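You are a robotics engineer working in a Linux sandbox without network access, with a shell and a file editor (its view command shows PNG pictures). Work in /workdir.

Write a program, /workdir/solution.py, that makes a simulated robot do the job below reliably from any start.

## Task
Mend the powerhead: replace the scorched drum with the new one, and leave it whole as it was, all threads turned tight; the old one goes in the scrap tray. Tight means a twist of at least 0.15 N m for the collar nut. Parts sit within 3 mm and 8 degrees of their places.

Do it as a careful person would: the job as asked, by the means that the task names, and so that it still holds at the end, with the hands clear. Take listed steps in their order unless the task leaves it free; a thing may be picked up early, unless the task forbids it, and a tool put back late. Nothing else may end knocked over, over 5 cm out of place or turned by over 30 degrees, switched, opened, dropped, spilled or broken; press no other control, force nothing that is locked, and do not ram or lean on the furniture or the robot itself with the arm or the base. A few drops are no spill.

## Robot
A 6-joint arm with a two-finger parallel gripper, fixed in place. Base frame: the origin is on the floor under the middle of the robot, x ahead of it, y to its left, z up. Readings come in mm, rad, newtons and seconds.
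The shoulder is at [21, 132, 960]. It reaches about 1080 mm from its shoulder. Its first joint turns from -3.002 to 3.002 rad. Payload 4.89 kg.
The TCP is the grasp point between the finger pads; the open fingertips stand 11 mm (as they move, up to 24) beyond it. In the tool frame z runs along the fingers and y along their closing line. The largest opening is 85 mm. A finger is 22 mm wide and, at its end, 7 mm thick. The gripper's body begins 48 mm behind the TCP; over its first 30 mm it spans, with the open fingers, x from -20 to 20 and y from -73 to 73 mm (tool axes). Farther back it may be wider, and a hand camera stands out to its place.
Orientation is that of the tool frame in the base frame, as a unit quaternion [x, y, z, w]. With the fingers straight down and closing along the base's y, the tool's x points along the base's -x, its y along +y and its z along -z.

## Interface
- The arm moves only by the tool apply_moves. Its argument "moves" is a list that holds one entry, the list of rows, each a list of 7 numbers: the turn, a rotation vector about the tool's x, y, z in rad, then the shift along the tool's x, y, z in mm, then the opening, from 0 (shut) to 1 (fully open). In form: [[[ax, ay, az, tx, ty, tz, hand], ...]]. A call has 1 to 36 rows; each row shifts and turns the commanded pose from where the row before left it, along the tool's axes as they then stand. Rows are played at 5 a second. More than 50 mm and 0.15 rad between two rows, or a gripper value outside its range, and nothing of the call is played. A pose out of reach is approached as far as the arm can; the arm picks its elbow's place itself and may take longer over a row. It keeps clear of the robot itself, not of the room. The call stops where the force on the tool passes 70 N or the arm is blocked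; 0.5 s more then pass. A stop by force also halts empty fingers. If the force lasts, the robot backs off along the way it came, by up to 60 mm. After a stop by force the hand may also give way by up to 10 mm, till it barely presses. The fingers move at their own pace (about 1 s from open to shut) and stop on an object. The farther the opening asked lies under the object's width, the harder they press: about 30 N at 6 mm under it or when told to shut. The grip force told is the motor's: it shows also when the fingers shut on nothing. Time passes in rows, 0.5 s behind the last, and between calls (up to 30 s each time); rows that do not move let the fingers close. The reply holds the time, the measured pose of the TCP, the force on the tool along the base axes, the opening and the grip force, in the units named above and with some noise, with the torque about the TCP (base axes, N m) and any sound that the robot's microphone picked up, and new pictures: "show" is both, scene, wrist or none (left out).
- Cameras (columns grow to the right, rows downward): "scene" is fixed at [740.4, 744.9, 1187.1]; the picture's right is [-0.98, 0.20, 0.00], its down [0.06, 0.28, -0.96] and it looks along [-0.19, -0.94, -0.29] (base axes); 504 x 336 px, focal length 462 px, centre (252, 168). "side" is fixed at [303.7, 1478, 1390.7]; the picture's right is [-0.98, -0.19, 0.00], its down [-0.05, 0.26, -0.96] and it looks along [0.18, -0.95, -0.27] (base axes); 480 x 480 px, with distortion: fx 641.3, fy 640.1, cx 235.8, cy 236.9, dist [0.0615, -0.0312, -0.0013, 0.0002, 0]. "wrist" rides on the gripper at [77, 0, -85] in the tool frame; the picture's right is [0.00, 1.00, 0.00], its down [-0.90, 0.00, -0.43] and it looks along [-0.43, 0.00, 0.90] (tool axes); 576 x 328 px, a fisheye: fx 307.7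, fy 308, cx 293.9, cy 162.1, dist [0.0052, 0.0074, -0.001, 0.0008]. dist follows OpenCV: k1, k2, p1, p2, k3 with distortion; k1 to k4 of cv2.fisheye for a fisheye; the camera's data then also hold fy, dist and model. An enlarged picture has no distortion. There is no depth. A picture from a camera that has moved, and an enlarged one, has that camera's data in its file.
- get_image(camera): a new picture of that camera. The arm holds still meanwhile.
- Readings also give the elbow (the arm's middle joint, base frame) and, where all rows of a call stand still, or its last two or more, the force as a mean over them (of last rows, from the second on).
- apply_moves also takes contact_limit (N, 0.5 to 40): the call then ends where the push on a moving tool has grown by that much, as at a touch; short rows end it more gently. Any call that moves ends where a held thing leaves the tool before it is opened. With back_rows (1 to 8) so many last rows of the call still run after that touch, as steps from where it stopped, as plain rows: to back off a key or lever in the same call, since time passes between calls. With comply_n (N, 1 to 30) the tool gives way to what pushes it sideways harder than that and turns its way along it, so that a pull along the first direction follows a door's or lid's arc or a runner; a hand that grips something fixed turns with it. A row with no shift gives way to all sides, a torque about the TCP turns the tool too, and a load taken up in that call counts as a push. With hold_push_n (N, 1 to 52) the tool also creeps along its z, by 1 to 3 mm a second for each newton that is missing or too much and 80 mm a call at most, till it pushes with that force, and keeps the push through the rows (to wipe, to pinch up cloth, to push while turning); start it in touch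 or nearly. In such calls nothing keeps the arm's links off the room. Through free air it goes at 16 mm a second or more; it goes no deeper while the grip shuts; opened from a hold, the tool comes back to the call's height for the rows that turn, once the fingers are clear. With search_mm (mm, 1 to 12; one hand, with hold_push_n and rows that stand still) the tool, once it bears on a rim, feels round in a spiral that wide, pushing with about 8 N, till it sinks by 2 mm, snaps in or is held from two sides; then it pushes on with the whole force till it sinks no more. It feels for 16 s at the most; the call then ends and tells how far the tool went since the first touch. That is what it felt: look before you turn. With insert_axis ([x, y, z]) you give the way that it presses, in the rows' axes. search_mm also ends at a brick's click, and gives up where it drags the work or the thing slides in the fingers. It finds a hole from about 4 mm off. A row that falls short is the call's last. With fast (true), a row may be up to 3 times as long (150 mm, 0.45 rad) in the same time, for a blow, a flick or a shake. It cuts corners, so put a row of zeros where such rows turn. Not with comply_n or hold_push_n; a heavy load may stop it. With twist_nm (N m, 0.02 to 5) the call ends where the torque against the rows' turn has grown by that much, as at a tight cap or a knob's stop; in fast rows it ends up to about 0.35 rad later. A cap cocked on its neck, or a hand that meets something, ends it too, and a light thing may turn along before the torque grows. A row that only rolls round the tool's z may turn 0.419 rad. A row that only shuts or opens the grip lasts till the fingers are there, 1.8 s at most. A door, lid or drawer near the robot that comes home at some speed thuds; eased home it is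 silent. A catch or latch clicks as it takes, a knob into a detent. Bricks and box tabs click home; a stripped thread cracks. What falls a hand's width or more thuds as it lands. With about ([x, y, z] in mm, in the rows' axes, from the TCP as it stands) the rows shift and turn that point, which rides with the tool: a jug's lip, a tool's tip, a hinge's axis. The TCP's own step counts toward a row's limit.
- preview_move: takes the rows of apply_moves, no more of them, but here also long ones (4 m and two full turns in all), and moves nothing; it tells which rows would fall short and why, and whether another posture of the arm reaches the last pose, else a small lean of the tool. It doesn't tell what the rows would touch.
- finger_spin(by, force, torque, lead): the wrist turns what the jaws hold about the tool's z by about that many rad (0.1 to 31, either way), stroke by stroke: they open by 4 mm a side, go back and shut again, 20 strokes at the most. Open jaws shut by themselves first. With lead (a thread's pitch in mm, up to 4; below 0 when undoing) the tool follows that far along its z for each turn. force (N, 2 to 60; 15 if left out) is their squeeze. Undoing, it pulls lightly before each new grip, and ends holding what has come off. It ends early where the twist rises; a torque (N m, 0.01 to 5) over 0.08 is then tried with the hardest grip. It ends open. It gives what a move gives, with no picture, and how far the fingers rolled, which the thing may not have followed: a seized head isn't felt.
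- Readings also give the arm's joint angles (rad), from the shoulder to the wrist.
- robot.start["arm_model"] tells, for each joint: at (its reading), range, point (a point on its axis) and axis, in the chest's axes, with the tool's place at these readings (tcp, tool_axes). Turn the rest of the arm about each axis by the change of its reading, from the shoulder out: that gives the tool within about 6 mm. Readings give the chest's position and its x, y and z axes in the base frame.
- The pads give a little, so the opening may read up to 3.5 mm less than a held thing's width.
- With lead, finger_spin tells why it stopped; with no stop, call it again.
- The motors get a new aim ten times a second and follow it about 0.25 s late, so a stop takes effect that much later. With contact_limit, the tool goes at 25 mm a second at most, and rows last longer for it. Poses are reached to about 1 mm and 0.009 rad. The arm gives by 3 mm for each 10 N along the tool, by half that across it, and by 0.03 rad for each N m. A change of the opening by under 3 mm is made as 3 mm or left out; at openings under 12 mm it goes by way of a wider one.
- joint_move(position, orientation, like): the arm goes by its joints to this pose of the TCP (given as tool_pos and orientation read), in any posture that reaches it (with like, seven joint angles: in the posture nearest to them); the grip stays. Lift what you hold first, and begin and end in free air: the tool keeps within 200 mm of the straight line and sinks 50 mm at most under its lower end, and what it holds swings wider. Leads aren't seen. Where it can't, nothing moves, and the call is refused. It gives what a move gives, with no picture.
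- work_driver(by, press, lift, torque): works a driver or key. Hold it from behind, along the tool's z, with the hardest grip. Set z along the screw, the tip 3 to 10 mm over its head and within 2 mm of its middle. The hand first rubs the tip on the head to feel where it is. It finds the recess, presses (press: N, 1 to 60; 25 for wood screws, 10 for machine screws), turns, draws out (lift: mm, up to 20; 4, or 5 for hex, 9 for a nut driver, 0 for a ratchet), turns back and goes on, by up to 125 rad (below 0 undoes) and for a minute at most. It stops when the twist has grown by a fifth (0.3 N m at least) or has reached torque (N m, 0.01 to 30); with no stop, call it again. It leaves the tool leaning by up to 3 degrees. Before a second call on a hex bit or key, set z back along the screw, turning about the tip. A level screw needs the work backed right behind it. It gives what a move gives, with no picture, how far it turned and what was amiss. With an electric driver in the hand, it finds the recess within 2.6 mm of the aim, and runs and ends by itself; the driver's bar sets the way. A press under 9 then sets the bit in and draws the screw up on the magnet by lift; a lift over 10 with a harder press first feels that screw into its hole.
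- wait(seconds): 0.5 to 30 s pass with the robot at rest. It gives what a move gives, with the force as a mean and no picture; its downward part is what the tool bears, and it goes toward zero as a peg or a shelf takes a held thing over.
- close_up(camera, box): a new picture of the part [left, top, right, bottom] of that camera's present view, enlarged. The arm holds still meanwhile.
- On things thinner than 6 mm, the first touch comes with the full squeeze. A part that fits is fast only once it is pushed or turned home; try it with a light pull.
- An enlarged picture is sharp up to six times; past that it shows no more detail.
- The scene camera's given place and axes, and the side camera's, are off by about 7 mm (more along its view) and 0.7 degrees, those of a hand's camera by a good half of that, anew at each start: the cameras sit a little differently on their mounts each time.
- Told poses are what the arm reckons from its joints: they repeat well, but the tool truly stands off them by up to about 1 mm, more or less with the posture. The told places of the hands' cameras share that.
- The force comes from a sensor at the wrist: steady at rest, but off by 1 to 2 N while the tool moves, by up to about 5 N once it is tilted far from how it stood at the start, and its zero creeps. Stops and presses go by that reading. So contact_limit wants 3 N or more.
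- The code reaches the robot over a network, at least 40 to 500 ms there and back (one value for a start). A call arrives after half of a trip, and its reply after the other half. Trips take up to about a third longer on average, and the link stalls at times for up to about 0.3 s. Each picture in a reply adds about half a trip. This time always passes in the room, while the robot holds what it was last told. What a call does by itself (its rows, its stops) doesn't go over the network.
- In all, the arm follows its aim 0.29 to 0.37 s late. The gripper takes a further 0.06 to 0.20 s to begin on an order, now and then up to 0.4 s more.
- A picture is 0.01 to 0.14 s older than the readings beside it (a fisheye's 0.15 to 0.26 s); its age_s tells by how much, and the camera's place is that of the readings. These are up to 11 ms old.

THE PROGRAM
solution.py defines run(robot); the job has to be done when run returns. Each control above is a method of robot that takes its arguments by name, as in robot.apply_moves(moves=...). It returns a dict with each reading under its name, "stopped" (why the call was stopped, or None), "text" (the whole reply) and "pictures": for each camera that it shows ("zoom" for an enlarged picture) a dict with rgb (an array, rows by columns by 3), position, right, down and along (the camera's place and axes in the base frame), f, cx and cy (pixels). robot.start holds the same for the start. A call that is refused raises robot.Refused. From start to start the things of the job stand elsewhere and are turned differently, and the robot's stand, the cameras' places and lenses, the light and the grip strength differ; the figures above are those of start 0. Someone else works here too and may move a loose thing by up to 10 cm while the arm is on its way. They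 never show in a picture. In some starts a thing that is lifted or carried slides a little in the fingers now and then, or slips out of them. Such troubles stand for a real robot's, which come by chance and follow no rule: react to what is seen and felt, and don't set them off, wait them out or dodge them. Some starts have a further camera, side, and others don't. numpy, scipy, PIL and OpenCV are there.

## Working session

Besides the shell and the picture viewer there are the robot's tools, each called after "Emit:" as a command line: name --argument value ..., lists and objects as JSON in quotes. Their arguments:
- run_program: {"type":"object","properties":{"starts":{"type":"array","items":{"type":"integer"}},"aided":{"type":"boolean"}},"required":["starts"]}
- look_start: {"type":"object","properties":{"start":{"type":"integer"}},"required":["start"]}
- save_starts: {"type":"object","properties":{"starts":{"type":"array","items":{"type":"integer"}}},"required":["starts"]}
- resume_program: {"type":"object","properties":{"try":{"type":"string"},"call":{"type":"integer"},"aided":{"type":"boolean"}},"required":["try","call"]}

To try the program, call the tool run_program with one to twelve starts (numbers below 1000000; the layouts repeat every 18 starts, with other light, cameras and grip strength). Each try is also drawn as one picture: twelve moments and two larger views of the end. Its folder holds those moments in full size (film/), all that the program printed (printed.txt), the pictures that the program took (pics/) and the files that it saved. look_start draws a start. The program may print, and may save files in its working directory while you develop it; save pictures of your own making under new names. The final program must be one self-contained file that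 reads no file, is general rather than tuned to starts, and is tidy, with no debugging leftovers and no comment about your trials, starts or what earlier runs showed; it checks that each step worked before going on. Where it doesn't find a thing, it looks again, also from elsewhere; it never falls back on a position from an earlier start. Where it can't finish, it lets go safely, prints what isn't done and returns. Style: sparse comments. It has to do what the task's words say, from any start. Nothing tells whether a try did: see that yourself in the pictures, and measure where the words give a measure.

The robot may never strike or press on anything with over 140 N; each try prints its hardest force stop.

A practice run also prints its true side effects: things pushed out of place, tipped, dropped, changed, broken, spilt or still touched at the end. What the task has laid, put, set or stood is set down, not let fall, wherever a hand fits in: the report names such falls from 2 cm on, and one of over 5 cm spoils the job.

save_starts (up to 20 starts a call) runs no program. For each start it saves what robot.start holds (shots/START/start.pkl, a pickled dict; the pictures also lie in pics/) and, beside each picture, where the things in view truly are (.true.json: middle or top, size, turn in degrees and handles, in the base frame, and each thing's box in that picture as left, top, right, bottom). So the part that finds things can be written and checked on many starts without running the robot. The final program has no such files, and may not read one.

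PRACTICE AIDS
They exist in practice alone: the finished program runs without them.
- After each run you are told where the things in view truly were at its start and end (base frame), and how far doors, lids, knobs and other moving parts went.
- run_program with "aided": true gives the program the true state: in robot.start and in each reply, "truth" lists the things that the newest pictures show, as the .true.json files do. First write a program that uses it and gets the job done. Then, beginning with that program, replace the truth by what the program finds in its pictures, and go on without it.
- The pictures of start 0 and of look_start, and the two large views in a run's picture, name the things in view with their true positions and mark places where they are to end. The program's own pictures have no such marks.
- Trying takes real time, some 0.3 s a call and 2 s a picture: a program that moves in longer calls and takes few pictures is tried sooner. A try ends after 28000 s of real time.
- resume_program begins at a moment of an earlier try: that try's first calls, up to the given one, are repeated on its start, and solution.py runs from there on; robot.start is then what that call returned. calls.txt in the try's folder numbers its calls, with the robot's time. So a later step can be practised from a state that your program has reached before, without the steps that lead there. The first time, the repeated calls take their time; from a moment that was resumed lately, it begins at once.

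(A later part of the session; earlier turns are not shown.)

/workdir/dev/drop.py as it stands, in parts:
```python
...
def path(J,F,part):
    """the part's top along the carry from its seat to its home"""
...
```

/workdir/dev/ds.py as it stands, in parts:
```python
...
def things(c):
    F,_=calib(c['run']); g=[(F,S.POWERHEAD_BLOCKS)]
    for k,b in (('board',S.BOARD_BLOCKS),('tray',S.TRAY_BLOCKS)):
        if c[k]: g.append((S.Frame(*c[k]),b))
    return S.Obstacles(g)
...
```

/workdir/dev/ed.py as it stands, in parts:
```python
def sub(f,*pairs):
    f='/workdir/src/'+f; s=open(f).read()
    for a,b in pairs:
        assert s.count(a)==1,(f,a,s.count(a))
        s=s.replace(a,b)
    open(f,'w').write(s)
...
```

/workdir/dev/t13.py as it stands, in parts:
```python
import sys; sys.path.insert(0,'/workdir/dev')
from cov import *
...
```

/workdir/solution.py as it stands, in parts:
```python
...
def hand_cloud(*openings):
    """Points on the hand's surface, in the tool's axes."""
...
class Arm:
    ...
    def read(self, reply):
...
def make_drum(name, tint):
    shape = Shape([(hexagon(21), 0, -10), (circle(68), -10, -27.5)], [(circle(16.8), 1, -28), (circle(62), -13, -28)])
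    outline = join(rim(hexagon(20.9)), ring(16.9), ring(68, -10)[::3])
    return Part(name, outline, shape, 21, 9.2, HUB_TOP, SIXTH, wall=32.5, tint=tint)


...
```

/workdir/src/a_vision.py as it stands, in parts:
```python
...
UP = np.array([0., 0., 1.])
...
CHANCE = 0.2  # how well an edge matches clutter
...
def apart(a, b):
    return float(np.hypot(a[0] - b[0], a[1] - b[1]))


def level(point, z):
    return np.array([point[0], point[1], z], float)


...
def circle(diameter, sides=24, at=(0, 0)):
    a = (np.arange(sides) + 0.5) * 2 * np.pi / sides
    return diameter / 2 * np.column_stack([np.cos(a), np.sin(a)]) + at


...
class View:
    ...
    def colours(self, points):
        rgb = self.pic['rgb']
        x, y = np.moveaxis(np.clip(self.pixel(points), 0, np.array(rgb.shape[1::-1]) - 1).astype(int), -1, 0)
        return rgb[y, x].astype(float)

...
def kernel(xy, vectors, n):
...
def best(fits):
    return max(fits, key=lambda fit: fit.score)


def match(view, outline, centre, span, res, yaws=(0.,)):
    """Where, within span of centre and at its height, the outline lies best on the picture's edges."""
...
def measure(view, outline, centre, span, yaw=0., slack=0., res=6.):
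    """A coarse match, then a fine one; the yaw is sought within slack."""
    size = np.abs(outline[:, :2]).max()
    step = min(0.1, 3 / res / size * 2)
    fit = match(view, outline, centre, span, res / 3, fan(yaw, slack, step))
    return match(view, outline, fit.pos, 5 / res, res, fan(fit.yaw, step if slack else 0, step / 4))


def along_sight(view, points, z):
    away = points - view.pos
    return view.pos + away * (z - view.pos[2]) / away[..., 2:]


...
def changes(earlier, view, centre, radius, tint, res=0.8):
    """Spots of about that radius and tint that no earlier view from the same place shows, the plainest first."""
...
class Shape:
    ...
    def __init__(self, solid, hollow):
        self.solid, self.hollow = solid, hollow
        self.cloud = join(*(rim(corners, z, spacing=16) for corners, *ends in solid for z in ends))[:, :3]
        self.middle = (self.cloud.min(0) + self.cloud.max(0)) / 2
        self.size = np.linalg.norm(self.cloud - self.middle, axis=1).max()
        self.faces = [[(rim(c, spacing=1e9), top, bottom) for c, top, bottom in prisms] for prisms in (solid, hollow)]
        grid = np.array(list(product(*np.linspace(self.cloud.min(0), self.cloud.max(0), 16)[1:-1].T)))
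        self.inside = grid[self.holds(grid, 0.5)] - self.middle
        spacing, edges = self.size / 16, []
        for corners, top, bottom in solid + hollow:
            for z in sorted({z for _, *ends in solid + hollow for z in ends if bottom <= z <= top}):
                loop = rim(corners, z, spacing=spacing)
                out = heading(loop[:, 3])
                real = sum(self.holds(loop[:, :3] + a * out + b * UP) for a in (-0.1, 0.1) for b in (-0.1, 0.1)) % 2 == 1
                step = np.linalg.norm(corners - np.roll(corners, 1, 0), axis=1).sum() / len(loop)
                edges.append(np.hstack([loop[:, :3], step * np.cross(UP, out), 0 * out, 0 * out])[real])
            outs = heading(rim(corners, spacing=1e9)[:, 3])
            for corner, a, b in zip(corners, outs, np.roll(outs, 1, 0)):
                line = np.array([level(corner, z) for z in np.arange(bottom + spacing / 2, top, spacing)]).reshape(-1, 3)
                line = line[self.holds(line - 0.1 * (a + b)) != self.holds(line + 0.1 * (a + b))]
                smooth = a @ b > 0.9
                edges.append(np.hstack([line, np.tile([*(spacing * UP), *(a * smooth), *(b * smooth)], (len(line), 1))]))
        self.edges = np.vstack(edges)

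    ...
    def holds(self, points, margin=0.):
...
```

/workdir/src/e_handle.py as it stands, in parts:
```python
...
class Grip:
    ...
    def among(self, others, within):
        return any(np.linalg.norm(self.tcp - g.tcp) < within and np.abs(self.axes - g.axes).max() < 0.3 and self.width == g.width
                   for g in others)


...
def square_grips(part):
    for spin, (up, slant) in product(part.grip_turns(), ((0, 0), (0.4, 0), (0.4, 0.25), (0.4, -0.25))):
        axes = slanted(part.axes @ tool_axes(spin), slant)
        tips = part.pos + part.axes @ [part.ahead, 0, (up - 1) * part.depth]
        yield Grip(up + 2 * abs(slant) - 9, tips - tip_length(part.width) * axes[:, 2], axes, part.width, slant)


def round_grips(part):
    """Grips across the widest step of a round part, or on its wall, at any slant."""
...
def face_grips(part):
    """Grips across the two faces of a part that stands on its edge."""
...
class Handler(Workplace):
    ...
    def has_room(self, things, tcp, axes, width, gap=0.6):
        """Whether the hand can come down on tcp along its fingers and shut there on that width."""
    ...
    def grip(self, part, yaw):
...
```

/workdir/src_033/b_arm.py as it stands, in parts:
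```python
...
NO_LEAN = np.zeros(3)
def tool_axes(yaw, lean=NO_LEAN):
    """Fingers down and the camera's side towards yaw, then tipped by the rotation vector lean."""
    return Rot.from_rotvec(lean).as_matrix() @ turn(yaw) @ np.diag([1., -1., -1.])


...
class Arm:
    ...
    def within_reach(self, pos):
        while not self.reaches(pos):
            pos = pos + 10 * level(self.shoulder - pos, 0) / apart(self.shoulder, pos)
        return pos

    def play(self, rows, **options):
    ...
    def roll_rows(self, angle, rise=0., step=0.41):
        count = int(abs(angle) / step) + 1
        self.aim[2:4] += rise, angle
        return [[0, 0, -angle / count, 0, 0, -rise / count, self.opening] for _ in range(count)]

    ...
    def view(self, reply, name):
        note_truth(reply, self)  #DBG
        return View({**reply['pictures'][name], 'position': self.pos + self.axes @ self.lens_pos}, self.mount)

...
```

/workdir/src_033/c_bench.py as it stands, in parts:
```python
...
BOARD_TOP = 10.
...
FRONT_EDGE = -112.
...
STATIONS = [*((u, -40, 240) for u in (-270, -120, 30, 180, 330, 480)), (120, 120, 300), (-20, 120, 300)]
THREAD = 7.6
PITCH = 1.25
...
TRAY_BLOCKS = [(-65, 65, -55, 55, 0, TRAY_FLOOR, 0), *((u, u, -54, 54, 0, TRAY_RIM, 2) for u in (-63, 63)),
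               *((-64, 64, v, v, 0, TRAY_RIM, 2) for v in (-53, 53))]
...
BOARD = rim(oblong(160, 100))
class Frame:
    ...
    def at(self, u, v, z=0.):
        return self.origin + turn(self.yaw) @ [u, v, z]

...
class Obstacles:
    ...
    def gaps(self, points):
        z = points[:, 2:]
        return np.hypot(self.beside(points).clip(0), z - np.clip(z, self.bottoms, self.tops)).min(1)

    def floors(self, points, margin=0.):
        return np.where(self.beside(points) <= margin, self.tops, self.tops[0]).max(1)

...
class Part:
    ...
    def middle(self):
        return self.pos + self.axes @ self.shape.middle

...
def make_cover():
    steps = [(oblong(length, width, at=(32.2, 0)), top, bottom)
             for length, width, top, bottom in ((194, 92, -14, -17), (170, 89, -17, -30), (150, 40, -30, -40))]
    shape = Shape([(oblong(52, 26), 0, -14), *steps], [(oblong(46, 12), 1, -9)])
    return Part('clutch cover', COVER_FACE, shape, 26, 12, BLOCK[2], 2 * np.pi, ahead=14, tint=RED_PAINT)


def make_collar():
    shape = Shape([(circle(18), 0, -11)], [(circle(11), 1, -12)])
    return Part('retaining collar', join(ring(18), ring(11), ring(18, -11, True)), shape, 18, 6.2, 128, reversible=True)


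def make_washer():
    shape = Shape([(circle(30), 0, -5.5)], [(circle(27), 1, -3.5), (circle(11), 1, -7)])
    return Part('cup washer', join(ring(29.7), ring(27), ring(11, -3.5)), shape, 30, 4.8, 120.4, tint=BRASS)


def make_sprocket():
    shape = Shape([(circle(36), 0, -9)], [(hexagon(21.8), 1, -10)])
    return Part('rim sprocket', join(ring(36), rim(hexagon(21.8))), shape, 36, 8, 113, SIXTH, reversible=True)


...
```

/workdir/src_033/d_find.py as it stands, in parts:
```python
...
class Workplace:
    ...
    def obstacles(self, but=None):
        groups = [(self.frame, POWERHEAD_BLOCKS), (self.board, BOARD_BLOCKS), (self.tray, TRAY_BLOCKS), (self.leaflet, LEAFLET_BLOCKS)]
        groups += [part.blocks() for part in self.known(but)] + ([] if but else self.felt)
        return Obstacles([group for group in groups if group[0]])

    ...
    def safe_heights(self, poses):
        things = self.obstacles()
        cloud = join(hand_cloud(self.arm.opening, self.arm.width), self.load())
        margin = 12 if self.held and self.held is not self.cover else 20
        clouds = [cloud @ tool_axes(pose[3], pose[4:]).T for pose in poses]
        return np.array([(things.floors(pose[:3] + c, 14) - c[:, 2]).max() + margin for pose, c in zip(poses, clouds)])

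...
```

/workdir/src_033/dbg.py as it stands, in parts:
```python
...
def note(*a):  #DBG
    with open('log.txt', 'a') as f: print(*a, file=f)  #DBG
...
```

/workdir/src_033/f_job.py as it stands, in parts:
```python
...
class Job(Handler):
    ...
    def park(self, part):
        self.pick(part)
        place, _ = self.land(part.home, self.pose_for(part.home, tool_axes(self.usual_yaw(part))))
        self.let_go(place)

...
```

```bash
cd /workdir && sed -n 1290,1730p solution.py
```

```text
        self.withdraw(self.arm.width)

    def clear_place(self, part, tilt, lean):
        """A bare spot, and a pose for the hand in which it can set the part down there, with room to take it again."""
        arm, things, size = self.arm, self.obstacles(), part.shape.size
        places = [self.frame.at(u, v) for u in (*range(-360, -140, 20), *range(200, 680, 20)) for v in range(-60, 241, 20)
                  if v - size > FRONT_EDGE + 30]
        side = np.sign(self.frame.local(arm.pos)[0] + 30)
        places.sort(key=lambda p: apart(p, arm.pos) + 500 * (side * self.frame.local(p)[0] < 0))
        for leans, place in product([(SET_LEAN, -SET_LEAN), (0,)] if tilt else [(0,)], places):
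            place[2] = things.support(place, size)
            if place[2] > self.z(BOARD_TOP + 1) or not things.flat(place, size + 12):
                continue
            for yaw in self.usual_yaw(part) + np.array([0, 2, -2, 1, -1, 3, -3]) * np.pi / 4:
                axes = slanted(tool_axes(yaw), lean)
                later = [slanted(tool_axes(yaw), angle) for angle in leans]
                width = part.girth if tilt else part.width
                if (self.has_room(things, self.resting_tcp(place + 5 * UP, axes), axes, arm.width, 3)
                        and all(self.has_room(things, place + 13 * UP - tip_length(width) * a[:, 2], a, width, 3) for a in later)):
                    return place, self.pose_for(place, axes)
        raise Trouble(f'there is no room to set the {part.name} down')

    def land(self, place, pose, tilt=0., lean=0.):
        """Bring the held part to rest there, or on another spot if something lies in the way."""
        part, before = self.held, 0.
        sag = 18 if part is self.cover else 3
        for _ in range(5):
            early = self.touch_down(place, pose[3], pose[4:])
            if early < sag or abs(early - before) < sag:
                return place, pose
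            before = early
            self.felt.append((Frame(place, 0.), [(0, 0, 0, 0, 0, early + 3, part.radius + 15)]))
            place, pose = self.clear_place(part, tilt, lean)
        raise Trouble(f'no bare spot was found for the {part.name}')

    def turn_up(self, slant):
        """Set the held part down as near upright as the grip allows. Grip a drum on its edge from the other side and go on."""
        arm, part = self.arm, self.held
        tilt, lean = righting(part, slant)
        place, pose = self.land(*self.clear_place(part, tilt, lean), tilt, lean)
        axis = part.axes[:, 2]
        mirrored = arm.pos - 2 * axis * (axis @ (arm.pos - part.pos) - part.band.mean())
        if tilt == np.pi / 2 and part.wall and self.has_room(self.obstacles(), mirrored, tool_axes(pose[3], -pose[4:]), part.girth):
            self.held = None
            arm.fingers(part.girth + 6)
            arm.follow([np.array([*mirrored, pose[3], *-pose[4:]])], rest=2)
            if not self.shut_on(part, part.girth, 6.5):
                raise Retry(f'the {part.name} has toppled')
            self.lift_out()
            self.touch_down(place, pose[3], pose[4:])
        self.let_go(place)

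    def best_grip(self, part, failed):
        things = self.obstacles(part)
        outward = tool_axes(self.usual_yaw(part))[:, 0]
        grips = [grip for grip in (*square_grips(part), *(() if part is self.cover else (*round_grips(part), *face_grips(part))))
                 if -grip.axes[2, 2] > np.cos(MOST_LEAN) and not grip.among(failed, 12)]
        grips.sort(key=lambda grip: grip.cost - 0.2 * grip.axes[:, 0] @ outward)
        grips = list(islice((grip for grip in grips if self.has_room(things, grip.tcp, grip.axes, grip.width)), 40))
        return min(grips, key=lambda grip: grip.cost - self.has_room(things, grip.tcp, grip.axes, grip.width, 2.2), default=None)

    def best_drag(self, part, failed):
        """Where to set the shut fingertips on the part, and the shift that drags it to where there is more room."""
        things, cloud, middle = self.obstacles(part), part.cloud(), part.middle()
        top, core = level(middle, cloud[:, 2].max()), 0.5 * (cloud + middle) + UP
        shifts = []
        for way in heading(fan(0, 3, np.pi / 18)):
            for shift in np.outer(range(8, 50, 8), way):
                if (not things.gaps(core + shift).all() or things.floors((top + shift)[None], -8)[0] < cloud[:, 2].min() - 12
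                        or self.frame.local(top + shift)[1] < min(FRONT_EDGE + 35, self.frame.local(top)[1])):
                    break
                shifts.append(shift)
        touches = []
        stances = [*product([0], (0, 4, -4, 8, -8, 11, -11), (0, 3, -3, 6, -6))]
        stances += [(side * slant, side * 11, 0) for slant in (0.2, 0.35, 0.5) for side in (1, -1)]
        for (slant, x, y), yaw in product(stances, fan(self.front, 2.9, np.pi / 12)):
            axes = slanted(tool_axes(yaw), slant)
            touches.append(Grip(np.hypot(x, 1.5 * y) / 4, top + axes @ [x, y, -tip_length(0)], axes, 0.))
        touches.sort(key=lambda touch: touch.cost)
        touches = list(islice((t for t in touches if not t.among(failed, 4) and self.has_room(things, t.tcp, t.axes, 0.)), 60))
        if not touches or not shifts:
            raise Trouble(f'the {part.name} lies where the fingers cannot get at it')
        around = middle + (part.shape.size + 8) * heading(fan(0, 3, np.pi / 18))
        shift = max(shifts, key=lambda s: (things.floors(around + s, 5) < middle[2]).mean() + min(np.linalg.norm(s), 32) / 100)

        def ease(touch):
            return sum(self.has_room(things, touch.tcp + k * shift, touch.axes, 0., gap)
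                       for k, gap in ((0, 1.5), (0, 2.5), (0.25, 0.6), (0.5, 0.6), (1, 0.6))) - touch.cost

        return max(touches, key=ease), shift

    def drag(self, part, failed):
        arm = self.arm
        touch, shift = self.best_drag(part, failed)
        tcp, axes, pose = touch.tcp, touch.axes, self.pose_for(touch.tcp, touch.axes)
        failed.append(touch)
        arm.opening = 0.
        self.travel(tcp - 26 * axes[:, 2], pose[3], pose[4:])
        arm.settle(within=0.5)
        if not arm.move(tcp - 3 * axes[:, 2], step=4, touch=4):
            arm.move(tcp - 8 * UP, step=1, touch=3)
        count = int(np.linalg.norm(shift) / 2)
        arm.play([[0, 0, 0, *(shift @ axes / count), 0]] * count,
                 hold_push_n=5., insert_axis=(-UP @ axes).tolist(), comply_n=7., contact_limit=20.)
        arm.aim = arm.pose.copy()
        part.pos, part.lost = part.pos + level(arm.pos - tcp, 0) * 0.7, True
        arm.shift(-26 * arm.axes[:, 2])

    def rescue(self, part, failed):
        """Bring a part that lies askew or out of the way to a bare spot."""
        arm, grip = self.arm, self.best_grip(part, failed)
        if grip is None:
            return self.drag(part, failed)
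        pose, fingers = self.pose_for(grip.tcp, grip.axes), grip.axes[:, 2]
        arm.opening = jaws_for(grip.width)
        self.travel(grip.tcp - 45 * fingers, pose[3], pose[4:])
        if not arm.move(grip.tcp - 3 * fingers, step=4, touch=5):
            arm.settle(within=0.5)
            if not arm.move(grip.tcp, step=1, touch=4):
                arm.shift(-1.5 * UP, step=0.5, touch=3)
        try:
            if np.linalg.norm(arm.pos - grip.tcp) > 4 or not self.shut_on(part, grip.width, min(6.5, 0.6 * grip.width)):
                raise Retry(f'the {part.name} was missed')
            self.lift_out()
            self.turn_up(grip.slant)
        except Retry as trouble:
            failed.append(grip)
            if self.held:
                self.carried()
            part.lost = True
            self.withdraw(grip.width)

    def again(self, part, step):
        """Do a step with the part, and begin it anew from where the part then is if it goes wrong."""
        for attempt in range(8):
            try:
                return step()
            except Retry as trouble:
                if attempt == 7:
                    raise
                if self.held and isinstance(trouble, Slipped):
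                    self.carried().lost = True
                    self.held = None


# ---------------------------------------------------------------- the job

class Job(Handler):

    def get_ready(self):
        self.find_powerhead()
        self.feel_height()
        self.calibrate()
        self.survey(STATIONS)
        self.find_board()
        self.find_leaflet()
        if not self.sight_tray(self.earlier[STATIONS[0]][0]):
            self.find_tray()
        self.find_new_drum()
        at = self.frame.at
        shelf = self.board or Frame(at(280, -15, -BOARD_TOP), self.frame.yaw)
        self.sprocket.home, self.collar.home, self.nuts[0].home = (
            shelf.at(u, v, BOARD_TOP) for u, v in ((-3, 23), (55, 27), (55, -25)))
        end = self.frame.local(shelf.origin)[0] + 80
        self.washer.home, self.nuts[1].home, self.cover.home = at(end + 45, 35), at(end + 45, -25), at(end + 195, 25)

    # ---- taking apart

    def regrip_rows(self, way):
        """Open, turn back for a stroke that way, and shut on the nut again, with the pull or push on it eased."""
        arm = self.arm
        arm.opening = self.held.width + 9
        back = np.trunc(arm.room(-way) / SIXTH) * SIXTH
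        rows = arm.still() + arm.roll_rows(back, np.clip(0.2 * (arm.force[2] - 1), -0.8, 0.8)) + arm.still()
        arm.opening = 0.
        return rows + arm.still()

    def unscrew(self, nut):
        arm = self.arm
        left = (self.z(nut.seat + THREAD) - self.carried().pos[2]) / PITCH * 2 * np.pi
        for _ in range(14):
            if left < 2 and not arm.shift(UP * 4, step=1, touch=5) and arm.force[2] > -4:
                return
            rows = self.regrip_rows(1) if arm.room(1) < 1 else []
            stroke = arm.room(1)
            arm.play(rows + arm.roll_rows(0.3, step=0.1) + arm.roll_rows(stroke - 0.3, stroke * PITCH / 2 / np.pi))
            self.check_grip()
            left -= stroke
        raise Trouble('a collar nut does not come off')

    def pick(self, part):
        self.take(part)
        threaded = part in self.nuts and any(np.linalg.norm(self.carried().pos - stud) < THREAD + 4 for stud in self.studs)
        if threaded:
            self.unscrew(part)
        self.lift_out()
        if threaded:
            self.arm.roll_to(self.front)

    def park(self, part):
        self.pick(part)
        place, _ = self.land(part.home, self.pose_for(part.home, tool_axes(self.usual_yaw(part))))
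        self.let_go(place)

    def take_off(self, part):
        self.again(part, lambda: self.park(part))
        if part is self.cover:
            self.survey(STATIONS[5:0:-1] + STATIONS[:5:-1])

    def in_tray(self, drum):
        view = self.look_from(STATIONS[0])
        if not self.sight_tray(view):
            self.find_tray()
            view = self.arm.picture()
        fit = measure(view, drum.outline, self.tray.at(0, 0, TRAY_FLOOR + drum.height), 30, drum.yaw, SIXTH / 2, 3)
        drum.lost = fit.score < 0.35
        if not drum.lost:
            drum.put(fit.pos, fit.yaw)
        return not drum.lost

    def over_tray(self, height):
        """The place in the tray for the held drum, and the lean with which the arm reaches that high over it."""
        arm = self.arm
        place = self.tray.at(0, 0, TRAY_FLOOR)
        outward = level(place - arm.shoulder, 0) / apart(place, arm.shoulder)
        for angle in np.arange(0, 0.7, 0.03):
            lean, spot = np.cross(outward, UP) * angle, place - outward * (8 if angle else 0)
            high = self.resting_tcp(spot + UP * height, tool_axes(self.front, lean))
            if arm.reaches(high, lean):
                return spot, lean, high
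        raise Trouble('the scrap tray is out of reach')

    def scrap(self):
        drum = self.old_drum

        def step():
            self.pick(drum)
            for _ in range(4):
                _, lean, high = self.over_tray(65)
                self.travel(high, self.front, lean)
                expected = self.tray.origin
                if not self.sight_tray(self.arm.picture()):
                    self.find_tray()
                if apart(expected, self.tray.origin) < 8:
                    break
            place, lean, _ = self.over_tray(65)
            self.touch_down(place, self.front, lean)
            self.let_go(place)
            if not self.in_tray(drum):
                raise Retry('the scorched drum is not in the tray')

        self.again(drum, step)

    # ---- putting together

    def follow_slide(self):
        """See whether the held part has slid along the fingers, and allow for it."""
        arm, part = self.arm, self.carried()
        view = arm.close_up(part.pos, part.radius + 9)
        self.carried()
        fit = measure(view, part.outline, part.pos, 1.5, part.yaw)
        if fit.score > 0.4 and apart(fit.pos, part.pos) < 0.6:
            return
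        slid = best(match(view, part.outline, part.pos - UP * d, 0.4, 5, (part.yaw,)) for d in np.arange(-1, part.depth, 0.4))
        if slid.score > 0.4:
            self.grasp = (slid.pos - arm.pos) @ arm.axes

    def lower_onto(self, axis, gates, seat):
        """Lower the held part along an axis, lined up anew above each gate, until its top is at seat."""
        arm, part = self.arm, self.held

        def at(top):
            return level(axis, self.z(top)) - tool_axes(arm.aim[3]) @ self.grasp

        def short():
            return self.carried().pos[2] - self.z(seat)

        self.follow_slide()
        for attempt in range(3):
            for gate in gates:
                above = at(gate + part.height + 2)
                if above[2] < arm.aim[2] + 4 and not arm.move(above, step=4, touch=6):
                    arm.settle(above)
            arm.move(at(seat - 3.8), step=2, touch=6)
            if 1 < short() < 4:
                arm.move(at(seat - 1.5), step=2, rest=2)
            if short() < 1.2:
                return
            if attempt == 1:
                arm.play(arm.still(2), hold_push_n=9., search_mm=2.5)
                arm.aim = arm.pose.copy()
            else:
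                arm.shift(UP * 2)
        self.park(part)
        raise Retry(f'the {part.name} does not go home')

    def bring_over(self, axis, top, yaw):
        self.travel(level(axis, self.z(top + self.held.height + 14)) - tool_axes(yaw) @ self.grasp, yaw)

    def check_seated(self, part, axis, seat):
        part.put(level(axis, self.z(seat)), self.carried().yaw)
        self.withdraw(part.width)
        fit = self.see(part, 4, 0.15)
        if fit.score < 0.35 or apart(fit.pos, axis) > 2.5:
            part.lost = True
            raise Retry(f'the {part.name} does not sit right')
        part.put(part.pos, fit.yaw)

    def fit(self, part, axis, gates, yaw=0., proud=0.):
        def step():
            self.pick(part)
            hand = self.front
            if part.period:
                hand = nearest(yaw + self.arm.yaw - self.carried().yaw, hand, part.period)
            self.bring_over(axis, gates[0], hand)
            self.lower_onto(axis, gates, part.seat + proud)
            self.check_seated(part, axis, part.seat + proud)

        self.again(part, step)

    def fit_new_drum(self):
        self.measure_shaft()
        self.fit(self.new_drum, self.shaft, [SHAFT_TOP - 8], self.frame.yaw)

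    def holds_fast(self, part):
        """Try the part with a light pull; if it comes along, it stays in the fingers."""
        arm = self.arm
        self.take(part)
        start, idle = arm.aim[:3].copy(), min(arm.force[2], 0)
        for _ in range(5):
            arm.shift(UP, rest=2)
            if arm.force[2] < idle - 2.5:
                arm.move(start)
                self.withdraw(part.width)
                return True
        return False

    def fit_collar(self):
        arm, collar = self.arm, self.collar
        for push in (30, 38, 38):
            self.fit(collar, self.shaft, [SHAFT_TOP], proud=COLLAR_SNAP)
            collar.put(level(self.shaft, self.z(collar.seat)), collar.yaw)
            arm.opening = 8.
            tips_on_top = collar.pos + UP * tip_length(arm.opening)
            arm.move(tips_on_top + UP * 6, rest=3)
            arm.move(tips_on_top - UP * 0.5 * push, step=1, touch=push)
            arm.move(tips_on_top + UP * 14)
            if self.again(collar, lambda: self.holds_fast(collar)):
                return
        raise Trouble('the retaining collar does not snap home')

    def tighten(self):
        """Turn on in small steps until the twist is there, or the jaws begin to ride over the nut's corners."""
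        arm = self.arm
        *opened, shut = self.regrip_rows(-1)
        arm.play(opened)
        idle, twist = arm.torque[2], 0.
        arm.play([shut])
        width = arm.width
        for _ in range(24):
            arm.play(arm.roll_rows(-0.05))
            twist = max(twist, arm.torque[2] - idle)
            if twist > TWIST_AIMED or arm.width > width + 1:
                break
        return twist > TWIST_NEEDED

    def screw_on(self, nut, stud):
        arm = self.arm

        def step():
            self.pick(nut)
            self.bring_over(stud, STUD_TOP, self.front)
            arm.roll_to(arm.yaw_limits(arm.pos)[1])
            self.lower_onto(stud, [STUD_TOP], nut.seat + THREAD + 0.6)
            arm.shift(-UP * 0.8)
            for count in range(12):
                rows = self.regrip_rows(-1) if count else []
                stroke = arm.room(-1)
                arm.play(rows + arm.roll_rows(stroke, stroke * PITCH / 2 / np.pi, 0.41 if count < 6 else 0.1), twist_nm=0.12)
                self.check_grip()
                if arm.stopped and self.tighten():
                    self.check_seated(nut, stud, nut.seat)
                    arm.roll_to(self.front)
                    return
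            raise Retry('a collar nut does not get tight')

        self.again(nut, step)

    def finish(self):
        if not self.in_tray(self.old_drum):
            self.scrap()

    def steps(self):
        return [
            ('find the powerhead, the tray and the new drum', self.get_ready),
            ('undo the outer collar nut', lambda: self.take_off(self.nuts[1])),
            ('undo the inner collar nut', lambda: self.take_off(self.nuts[0])),
            ('take off the cover', lambda: self.take_off(self.cover)),
            ('take off the retaining collar', lambda: self.take_off(self.collar)),
            ('take off the cup washer', lambda: self.take_off(self.washer)),
            ('take off the rim sprocket', lambda: self.take_off(self.sprocket)),
            ('put the scorched drum in the tray', self.scrap),
            ('fit the new drum', self.fit_new_drum),
            ('fit the rim sprocket', lambda: self.fit(self.sprocket, self.shaft, [SHAFT_TOP, HUB_TOP], self.new_drum.yaw)),
            ('fit the cup washer', lambda: self.fit(self.washer, self.shaft, [SHAFT_TOP])),
            ('push on the retaining collar', self.fit_collar),
            ('fit the cover', lambda: self.fit(self.cover, self.frame.at(*BLOCK), [STUD_TOP], self.frame.yaw)),
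            ('tighten the inner collar nut', lambda: self.screw_on(self.nuts[0], self.studs[0])),
            ('tighten the outer collar nut', lambda: self.screw_on(self.nuts[1], self.studs[1])),
            ('check the scrap tray', self.finish)]

    def stand_clear(self):
        """Lower whatever is held until it touches, let go, and raise the hand."""
        arm = self.arm
        if self.held:
            try:
                arm.shift(-UP * 250, step=4, touch=4)
            except Slipped:
                pass
            self.withdraw(arm.width)
        arm.move(arm.within_reach(level(arm.aim, max(arm.aim[2], BENCH_GUESS + 240))))


def run(robot):
    job = Job(robot)
    todo = job.steps()
    try:
        while todo:
            todo[0][1]()
            todo.pop(0)
        print('Done: the new drum is fitted, both nuts are tight, and the scorched drum is in the tray.')
    except (Trouble, robot.Refused) as trouble:
        print(f'Stopped: {trouble}. Not done:', '; '.join(name for name, _ in todo))
    try:
        job.stand_clear()
    except (Trouble, robot.Refused) as trouble:
        print('The hand could not be drawn clear:', trouble)
```

```bash
cd /workdir && awk 'length>120 {print FILENAME":"FNR": "$0}' src/[a-f]_*.py | grep -v '#DBG'; cat > dev/unused.py <<'EOF'
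import ast,re,sys
s=open('solution.py').read()
t=ast.parse(s)
defs=set()
for n in ast.walk(t):
    if isinstance(n,(ast.FunctionDef,ast.ClassDef)): defs.add(n.name)
    if isinstance(n,ast.Name) and isinstance(n.ctx,ast.Store): defs.add(n.id)
    if isinstance(n,ast.Attribute) and isinstance(n.ctx,ast.Store): defs.add(n.attr)
    if isinstance(n,ast.alias): defs.add(n.asname or n.name)
loads=set()
for n in ast.walk(t):
    if isinstance(n,ast.Name) and isinstance(n.ctx,ast.Load): loads.add(n.id)
    if isinstance(n,ast.Attribute) and isinstance(n.ctx,ast.Load): loads.add(n.attr)
print('unused', sorted(defs-loads))
for f in ast.walk(t):
    if isinstance(f,ast.FunctionDef):
        st={n.id for n in ast.walk(f) if isinstance(n,ast.Name) and isinstance(n.ctx,ast.Store)}|{a.arg for a in f.args.args}
        ld={n.id for n in ast.walk(f) if isinstance(n,ast.Name) and isinstance(n.ctx,ast.Load)}
        u=st-ld-{'_','self'}
        if u: print(f.name,u)
EOF
python3 dev/unused.py; cat dev/ed.py; cat build.py
```

```text
src/a_vision.py:147:         lines = np.maximum(lines, cv2.morphologyEx(field @ np.float32([y * y - x * x, -2 * x * y]), cv2.MORPH_OPEN, stroke))
src/a_vision.py:153:     a, b = (p[:, :2] - (eye - p)[:, :2] * (p[:, 2] / (eye - p)[:, 2])[:, None] for p in (points, points + 0.1 * tangents))
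src/a_vision.py:277:                 real = sum(self.holds(loop[:, :3] + a * out + b * UP) for a in (-0.1, 0.1) for b in (-0.1, 0.1)) % 2 == 1
src/a_vision.py:282:                 line = np.array([level(corner, z) for z in np.arange(bottom + spacing / 2, top, spacing)]).reshape(-1, 3)
src/a_vision.py:285:                 edges.append(np.hstack([line, np.tile([*(spacing * UP), *(a * smooth), *(b * smooth)], (len(line), 1))]))
src/a_vision.py:324:     over_lowest, over_highest = (grid[..., 2] - spread(ground, 29)[..., None] for spread in (minimum_filter, maximum_filter))
src/a_vision.py:325:     cells = [np.clip(np.rint((along_sight(view, centre + grid, centre[2]) - centre)[..., :2] * res) + m, 0, 2 * m).astype(int)
src/a_vision.py:335:             total += (cv2.matchTemplate(field, kernel(xy * res, normals, n), cv2.TM_CCORR).ravel()[cell[rests]] - CHANCE) * length
src/a_vision.py:350:         found = minimize(cost, simplex[0], method='Nelder-Mead', options=dict(initial_simplex=simplex, xatol=0.05, fatol=1e-3))
src/b_arm.py:26:     lines = [np.linspace(a, b, int(np.linalg.norm(np.subtract(a, b)) / 7) + 2)[:-1] for a, b in zip(corners, corners[1:])]
src/b_arm.py:32:     [(*xy, z) for z, size in ((-96, 72), (-108, 76), (-125, 76), (-150, 76), (-190, 80), (-240, 120)) for xy in circle(size, 20)],
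src/b_arm.py:41:     fingers = [ribbon((11, half, tip - 28), (11, half, tip), (11, half + 7, tip), (11, half + 7.5, tip - 5.5), (7, half + 10, tip - 5.5),
src/b_arm.py:42:                       (7, half + 10, tip - 13), (11, half + 12, tip - 25), (17, half + 14, tip - 36), (17, half + 31, tip - 40),
src/c_bench.py:28:     (-85, -58, -36, 36, 30, 72, 0), (-130, -130, -26, 26, 41, 59, 9), *((-130, -85, v, v, 41, 59, 9) for v in (-26, 26))]
src/c_bench.py:30: BOARD_BLOCKS = [(-80, 80, -50, 50, 0, BOARD_TOP, 0), (-64, -38, 3, 46, 0, 18, 0), *((u, u, -23, -23, 0, 16, 3) for u in (-50, 0))]
src/d_find.py:12:         self.cover, self.collar, self.washer, self.sprocket = make_cover(), make_collar(), make_washer(), make_sprocket()
src/d_find.py:32:         groups = [(self.frame, POWERHEAD_BLOCKS), (self.board, BOARD_BLOCKS), (self.tray, TRAY_BLOCKS), (self.leaflet, LEAFLET_BLOCKS)]
src/d_find.py:68:         return self.arm.within_reach(level(pos, max(pos[2], *self.safe_heights([np.array([*pos, self.front, *NO_LEAN])]))))
src/d_find.py:75:         patches = [biggest_patch(View(pics[name]), red, middle, 1100, 0.2) for name in ('scene', 'wrist', 'side') if name in pics]
src/d_find.py:124:         for u, z, quarters, radius in ((0, 196, 0, 60), (45, 196, -1, 70), (45, 280, 0, 105), (45, 196, 1, 70), (100, 196, 0, 55)):
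src/d_find.py:200:         fit = best(measure(self.earlier[station][0], BOARD, self.frame.at(290, 0, BOARD_TOP), 110, self.frame.yaw, 0.6, 2)
src/d_find.py:210:                             + [(side * (210 + out), LEAFLET_SLOPE * z, z) for side in (-1, 1) for z in range(10, 100, 15)])
src/d_find.py:217:                 inner, outer = (self.earlier[station][0].colours(places[:, None] + border(out) @ turn(yaw).T).min(-1) for out in (-5, 5))
src/d_find.py:226:         return match(view, part.outline, self.frame.at(station[0], 0, part.height), 110, 1.5, fan(0, part.period / 2, 0.12))
src/d_find.py:260:         for surveys, station in product((2, 1), sorted(STATIONS, key=lambda station: apart(self.frame.at(*station), last))):
src/d_find.py:262:             spots = changes(self.earlier[station][:surveys], view, self.frame.at(station[0], station[1] + 40), part.radius, part.tint)
src/d_find.py:323:             while self.frame.local(place)[1] > FRONT_EDGE and all(np.linalg.norm(place - other) > 18 for other in tried):
src/d_find.py:332:         sightings = [(score - apart(middle, last) / 1500, middle, axes) for score, middle, axes in sightings if score > 0.35]
src/e_handle.py:17:         return any(np.linalg.norm(self.tcp - g.tcp) < within and np.abs(self.axes - g.axes).max() < 0.3 and self.width == g.width
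src/e_handle.py:54:         cost = 6 * tilt + np.arccos(min(-axes[2, 2], 1)) + 2 * abs(slant - later) * (tilt == 0) + abs(later) + 3 * abs(axes[2, 1])
src/e_handle.py:191:         aside = next((s for s in shifts if all(things.gaps(body + k * s).all() for k in (0.25, 0.5, 0.75, 1)) or not s.any()), shifts[0])
src/e_handle.py:226:         places = [self.frame.at(u, v) for u in (*range(-360, -140, 20), *range(200, 680, 20)) for v in range(-60, 241, 20)
src/e_handle.py:239:                         and all(self.has_room(things, place + 13 * UP - tip_length(width) * a[:, 2], a, width, 3) for a in later)):
src/e_handle.py:257:         """Set the held part down as near upright as the grip allows. Grip a drum on its edge from the other side and go on."""
src/e_handle.py:264:         if tilt == np.pi / 2 and part.wall and self.has_room(self.obstacles(), mirrored, tool_axes(pose[3], -pose[4:]), part.girth):
src/e_handle.py:277:         grips = [grip for grip in (*square_grips(part), *(() if part is self.cover else (*round_grips(part), *face_grips(part))))
src/e_handle.py:281:         return min(grips, key=lambda grip: grip.cost - self.has_room(things, grip.tcp, grip.axes, grip.width, 2.2), default=None)
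src/e_handle.py:290:                 if (not things.gaps(core + shift).all() or things.floors((top + shift)[None], -8)[0] < cloud[:, 2].min() - 12
src/e_handle.py:301:         touches = list(islice((t for t in touches if not t.among(failed, 4) and self.has_room(things, t.tcp, t.axes, 0.)), 60))
src/e_handle.py:305:         shift = max(shifts, key=lambda s: (things.floors(around + s, 5) < middle[2]).mean() + min(np.linalg.norm(s), 32) / 100)
src/f_job.py:49:         threaded = part in self.nuts and any(np.linalg.norm(self.carried().pos - stud) < THREAD + 4 for stud in self.studs)
src/f_job.py:122:         slid = best(match(view, part.outline, part.pos - UP * d, 0.4, 5, (part.yaw,)) for d in np.arange(-1, part.depth, 0.4))
src/f_job.py:241:                 arm.play(rows + arm.roll_rows(stroke, stroke * PITCH / 2 / np.pi, 0.41 if count < 6 else 0.1), twist_nm=0.12)
src/f_job.py:266:             ('fit the rim sprocket', lambda: self.fit(self.sprocket, self.shaft, [SHAFT_TOP, HUB_TOP], self.new_drum.yaw)),
unused ['_', '__init__', '__post_init__']
again {'part'}
def sub(f,*pairs):
    f='/workdir/src/'+f; s=open(f).read()
    for a,b in pairs:
        assert s.count(a)==1,(f,a,s.count(a))
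        s=s.replace(a,b)
    open(f,'w').write(s)
def cut(f,a,b,new):
    f='/workdir/src/'+f; s=open(f).read(); i=s.index(a); j=s.index(b,i) if b else len(s)
    open(f,'w').write(s[:i]+new+s[j:])
"""build.py [final|dbg] [DROPS=n] [extra src files]"""
import sys,re
dbg=len(sys.argv)<2 or sys.argv[1]!='final'
extra=[a for a in sys.argv[2:] if '=' not in a]
parts=['a_vision.py']+(['dbg.py'] if dbg else [])+['b_arm.py','c_bench.py','d_find.py','e_handle.py','f_job.py']+extra
s=''.join(open('/workdir/src/'+p).read() for p in parts)
for a in sys.argv[2:]:
    if '=' in a: k,v=a.split('='); s=re.sub(rf'^{k} = .*$',f'{k} = {v}  #DBG',s,count=1,flags=re.M)
if not dbg: s=''.join(l for l in s.splitlines(True) if '#DBG' not in l)
open('/workdir/solution.py','w').write(s); compile(s,'s','exec'); print(len(s.splitlines()),'lines')
```

```bash
cd /workdir && cp solution.py /tmp/before.py && rm -rf src_035 && cp -r src src_035 && grep -n -A12 "def again" src/e_handle.py && grep -n "self.again" src/*.py src/*.txt && cat > /tmp/wrap.py <<'EOF'
import sys; sys.path.insert(0,'/workdir/dev')
from ed import sub
sub('a_vision.py',
("""        lines = np.maximum(lines, cv2.morphologyEx(field @ np.float32([y * y - x * x, -2 * x * y]), cv2.MORPH_OPEN, stroke))
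""","""        aligned = field @ np.float32([y * y - x * x, -2 * x * y])
        lines = np.maximum(lines, cv2.morphologyEx(aligned, cv2.MORPH_OPEN, stroke))
"""),
("""[:, None] for p in (points, points + 0.1 * tangents))""","""[:, None]
            for p in (points, points + 0.1 * tangents))"""),
("""                real = sum(self.holds(loop[:, :3] + a * out + b * UP) for a in (-0.1, 0.1) for b in (-0.1, 0.1)) % 2 == 1
""","""                real = sum(self.holds(loop[:, :3] + a * out + b * UP) for a, b in product((-0.1, 0.1), repeat=2)) % 2
"""),
("0 * out, 0 * out])[real])","0 * out, 0 * out])[real == 1])"),
("""                line = np.array([level(corner, z) for z in np.arange(bottom + spacing / 2, top, spacing)]).reshape(-1, 3)
""","""                line = level(corner, 0) + np.outer(np.arange(bottom + spacing / 2, top, spacing), UP)
"""),
("""                edges.append(np.hstack([line, np.tile([*(spacing * UP), *(a * smooth), *(b * smooth)], (len(line), 1))]))
""","""                rest = [*(spacing * UP), *(a * smooth), *(b * smooth)]
                edges.append(np.hstack([line, np.tile(rest, (len(line), 1))]))
"""),
("""[..., None] for spread in (minimum_filter, maximum_filter))""","""[..., None]
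                                 for spread in (minimum_filter, maximum_filter))"""),
("""    cells = [np.clip(np.rint((along_sight(view, centre + grid, centre[2]) - centre)[..., :2] * res) + m, 0, 2 * m).astype(int)
             @ [1, 2 * m + 1] for view in views]
""","""    shadows = [(along_sight(view, centre + grid, centre[2]) - centre)[..., :2] for view in views]
    cells = [np.clip(np.rint(shadow * res) + m, 0, 2 * m).astype(int) @ [1, 2 * m + 1] for shadow in shadows]
"""),
("""            total += (cv2.matchTemplate(field, kernel(xy * res, normals, n), cv2.TM_CCORR).ravel()[cell[rests]] - CHANCE) * length
""","""            scores = cv2.matchTemplate(field, kernel(xy * res, normals, n), cv2.TM_CCORR)
            total += (scores.ravel()[cell[rests]] - CHANCE) * length
"""),
("""method='Nelder-Mead', options=dict(""","""method='Nelder-Mead',
                         options=dict("""),
)
sub('b_arm.py',
(""" + 2)[:-1] for a, b in zip(corners, corners[1:])]""",""" + 2)[:-1]
             for a, b in zip(corners, corners[1:])]"""),
("""(-190, 80), (-240, 120)) for xy in circle(size, 20)],""","""(-190, 80), (-240, 120))
     for xy in circle(size, 20)],"""),
("""(11, half + 7.5, tip - 5.5), (7, half + 10, tip - 5.5),
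                      (7, half + 10, tip - 13), (11, half + 12, tip - 25), (17, half + 14, tip - 36), (17, half + 31, tip - 40),
""","""(11, half + 7.5, tip - 5.5),
                      (7, half + 10, tip - 5.5), (7, half + 10, tip - 13), (11, half + 12, tip - 25),
                      (17, half + 14, tip - 36), (17, half + 31, tip - 40),
"""),
)
sub('c_bench.py',
("""41, 59, 9), *((-130, -85, v, v""","""41, 59, 9),
    *((-130, -85, v, v"""),
("""(-64, -38, 3, 46, 0, 18, 0), *((u, u""","""(-64, -38, 3, 46, 0, 18, 0),
                *((u, u"""),
)
sub('d_find.py',
("""        self.cover, self.collar, self.washer, self.sprocket = make_cover(), make_collar(), make_washer(), make_sprocket()
""","""        self.cover, self.collar = make_cover(), make_collar()
        self.washer, self.sprocket = make_washer(), make_sprocket()
"""),
("""(self.tray, TRAY_BLOCKS), (self.leaflet""","""(self.tray, TRAY_BLOCKS),
                  (self.leaflet"""),
("""        return self.arm.within_reach(level(pos, max(pos[2], *self.safe_heights([np.array([*pos, self.front, *NO_LEAN])]))))
""","""        lowest, = self.safe_heights([np.array([*pos, self.front, *NO_LEAN])])
        return self.arm.within_reach(level(pos, max(pos[2], lowest)))
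"""),
("""1100, 0.2) for name in (""","""1100, 0.2)
                   for name in ("""),
("""(45, 280, 0, 105), (45, 196, 1, 70)""","""(45, 280, 0, 105),
                                       (45, 196, 1, 70)"""),
("""        fit = best(measure(self.earlier[station][0], BOARD, self.frame.at(290, 0, BOARD_TOP), 110, self.frame.yaw, 0.6, 2)
""","""        around = self.frame.at(290, 0, BOARD_TOP)
        fit = best(measure(self.earlier[station][0], BOARD, around, 110, self.frame.yaw, 0.6, 2)
"""),
("""LEAFLET_SLOPE * z, z) for side in (-1, 1)""","""LEAFLET_SLOPE * z, z)
                               for side in (-1, 1)"""),
("""                inner, outer = (self.earlier[station][0].colours(""","""                view = self.earlier[station][0]
                inner, outer = (view.colours("""),
("""        return match(view, part.outline, self.frame.at(station[0], 0, part.height), 110,""","""        around = self.frame.at(station[0], 0, part.height)
        return match(view, part.outline, around, 110,"""),
("""        for surveys, station in product((2, 1), sorted(STATIONS, key=lambda station: apart(self.frame.at(*station), last))):
""","""        stations = sorted(STATIONS, key=lambda station: apart(self.frame.at(*station), last))
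        for surveys, station in product((2, 1), stations):
"""),
("""            spots = changes(self.earlier[station][:surveys], view, self.frame.at(station[0], station[1] + 40), part.radius, part.tint)
""","""            around = self.frame.at(station[0], station[1] + 40)
            spots = changes(self.earlier[station][:surveys], view, around, part.radius, part.tint)
"""),
("""> FRONT_EDGE and all(np.linalg.norm(place - other) > 18 for other in tried):""","""> FRONT_EDGE and all(np.linalg.norm(place - p) > 18 for p in tried):"""),
("""/ 1500, middle, axes) for score, middle""","""/ 1500, middle, axes)
                     for score, middle"""),
)
sub('e_handle.py',
("""< 0.3 and self.width == g.width
                   for g in others)""","""< 0.3
                   and self.width == g.width for g in others)"""),
("""        cost = 6 * tilt + np.arccos(min(-axes[2, 2], 1)) + 2 * abs(slant - later) * (tilt == 0) + abs(later) + 3 * abs(axes[2, 1])
""","""        cost = (6 * tilt + np.arccos(min(-axes[2, 2], 1)) + 2 * abs(slant - later) * (tilt == 0) + abs(later)
                + 3 * abs(axes[2, 1]))
"""),
("""        aside = next((s for s in shifts if all(things.gaps(body + k * s).all() for k in (0.25, 0.5, 0.75, 1)) or not s.any()), shifts[0])
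""","""        free = (s for s in shifts if not s.any() or all(things.gaps(body + k * s).all() for k in (0.25, 0.5, 0.75, 1)))
        aside = next(free, shifts[0])
"""),
("""*range(200, 680, 20)) for v in range(-60, 241, 20)
                  if v""","""*range(200, 680, 20))
                  for v in range(-60, 241, 20) if v"""),
("""a[:, 2], a, width, 3) for a in later)):""","""a[:, 2], a, width, 3)
                                for a in later)):"""),
('''"""Set the held part down as near upright as the grip allows. Grip a drum on its edge from the other side and go on."""''',
 '''"""Set the held part down as near upright as the grip allows; a drum on its edge is gripped anew to go on."""'''),
("""        if tilt == np.pi / 2 and part.wall and self.has_room(self.obstacles(), mirrored, tool_axes(pose[3], -pose[4:]), part.girth):
""","""        if (tilt == np.pi / 2 and part.wall
                and self.has_room(self.obstacles(), mirrored, tool_axes(pose[3], -pose[4:]), part.girth)):
"""),
("""        grips = [grip for grip in (*square_grips(part), *(() if part is self.cover else (*round_grips(part), *face_grips(part))))
""","""        kinds = [square_grips] if part is self.cover else [square_grips, round_grips, face_grips]
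        grips = [grip for kind in kinds for grip in kind(part)
"""),
("""        return min(grips, key=lambda grip: grip.cost - self.has_room(things, grip.tcp, grip.axes, grip.width, 2.2), default=None)
""","""        return min(grips, key=lambda g: g.cost - self.has_room(things, g.tcp, g.axes, g.width, 2.2), default=None)
"""),
("""                if (not things.gaps(core + shift).all() or things.floors(""","""                if (not things.gaps(core + shift).all()
                        or things.floors("""),
("""        touches = list(islice((t for t in touches if not t.among(failed, 4) and self.has_room(things, t.tcp, t.axes, 0.)), 60))
""","""        usable = (t for t in touches if not t.among(failed, 4) and self.has_room(things, t.tcp, t.axes, 0.))
        touches = list(islice(usable, 60))
"""),
("""        shift = max(shifts, key=lambda s: (things.floors(around + s, 5) < middle[2]).mean() + min(np.linalg.norm(s), 32) / 100)
""","""        shift = max(shifts, key=lambda s: (things.floors(around + s, 5) < middle[2]).mean()
                    + min(np.linalg.norm(s), 32) / 100)
"""),
)
sub('f_job.py',
("""< THREAD + 4 for stud in self.studs)""","""< THREAD + 4
                                             for stud in self.studs)"""),
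("""(part.yaw,)) for d in np.arange(""","""(part.yaw,))
                    for d in np.arange("""),
("""                arm.play(rows + arm.roll_rows(stroke, stroke * PITCH / 2 / np.pi, 0.41 if count < 6 else 0.1), twist_nm=0.12)
""","""                rows += arm.roll_rows(stroke, stroke * PITCH / 2 / np.pi, 0.41 if count < 6 else 0.1)
                arm.play(rows, twist_nm=0.12)
"""),
("""('fit the rim sprocket', lambda: self.fit(self.sprocket""","""('fit the rim sprocket',
             lambda: self.fit(self.sprocket"""),
)
EOF
python3 /tmp/wrap.py && python3 build.py final && awk 'length>120 {print FNR": "$0}' solution.py
```

```text
359:    def again(self, part, step):
360-        """Do a step with the part, and begin it anew from where the part then is if it goes wrong."""
361-        for attempt in range(8):
362-            try:
363-                return step()
364-            except Retry as trouble:
365-                note('RETRY', part.name, trouble, loc(self.arm.pos))  #DBG
366-                if attempt == 7:
367-                    raise
368-                if self.held and isinstance(trouble, Slipped):
369-                    self.carried().lost = True
370-                    self.held = None
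371-
src/f_job.py:62:        self.again(part, lambda: self.park(part))
src/f_job.py:109:        self.again(drum, step)
src/f_job.py:180:        self.again(part, step)
src/f_job.py:209:            if self.again(collar, lambda: self.holds_fast(collar)):
src/f_job.py:249:        self.again(nut, step)
1761 lines
```

```bash
cd /workdir && python3 - <<'EOF'
import sys; sys.path.insert(0,'/workdir/dev')
from ed import sub
sub('e_handle.py',
("def again(self, part, step):","def again(self, step):"),
("Do a step with the part, and begin it anew from where the part then is if it goes wrong.","Do a step with a part, and begin it anew from where the part then is if it goes wrong."),
("note('RETRY', part.name, trouble,","note('RETRY', trouble,"))
sub('f_job.py',
("self.again(part, lambda: self.park(part))","self.again(lambda: self.park(part))"),
("self.again(drum, step)","self.again(step)"),
("self.again(part, step)","self.again(step)"),
("self.again(collar, lambda","self.again(lambda"),
("self.again(nut, step)","self.again(step)"))
EOF
python3 build.py final && python3 dev/unused.py && python3 - <<'EOF'
import importlib.util, numpy as np
def load(p,n):
    import sys
    s=importlib.util.spec_from_file_location(n,p); m=importlib.util.module_from_spec(s); sys.modules[n]=m; s.loader.exec_module(m); return m
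a=load('/tmp/before.py','a'); b=load('/workdir/solution.py','b')
for f in ('make_nut','make_cover','make_collar','make_washer','make_sprocket'):
    print(f, np.allclose(getattr(a,f)().shape.edges,getattr(b,f)().shape.edges))
print(np.allclose(a.make_drum('x',(0,0)).shape.edges,b.make_drum('x',(0,0)).shape.edges), np.allclose(a.hand_cloud(10.,30.),b.hand_cloud(10.,30.)))
EOF
sed -n 1,30p dev/ev.py
```

```text
1761 lines
unused ['_', '__init__', '__post_init__']
make_nut True
make_cover True
make_collar True
make_washer True
make_sprocket True
True True
"""regression of locate over logged inspections"""
import sys; sys.path.insert(0,'/workdir/dev')
from ds import *
import time, pickle
from multiprocessing import Pool
def collect():
    out=[]
    for run in sorted(glob.glob('runs/02[2-9]_start*')+glob.glob('runs/03*_start*')):
        if not os.path.exists(run+'/log.txt'): continue
        try: C=cases(run)
        except Exception as e: continue
        L=open(run+'/log.txt').read()
        for c in C:
            if c['true'] is None: continue
            m=re.search(rf"inspect {c['name']} {c['n']} at \[.*?\] s=(\S+) c=(\S+) \[(.*?)\] tilt (\d+)",L)
            if not m: continue
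            size=MK[c['name']]().shape.size; span=30+size/4; d=c['true'][0]-c['place']
            c['inrange']=bool(np.abs(d[:2]).max()<span-2 and abs(d[2])<0.7*span-1)
            c['old']=(float(m[1]),float(np.linalg.norm(np.array(m[3].split(),float)-c['true'][0])),int(m[4]))
            steps=re.findall(r'===== (.*)',L[:m.start()]); c['step']=steps[-1] if steps else ''
            out.append(c)
    return out
def scene(c):
    F,_=calib(c['run']); g=[(F,S.POWERHEAD_BLOCKS)]
    for k,b in (('board',S.BOARD_BLOCKS),('tray',S.TRAY_BLOCKS)):
        if c[k]: g.append((S.Frame(*c[k]),b))
    st=c['step']
    if c['name']=='collar nut':
        p=S.make_cover(); p.put(F.at(*S.BLOCK),F.yaw); g.append(p.blocks())
    if 'drum' not in c['name']:
```

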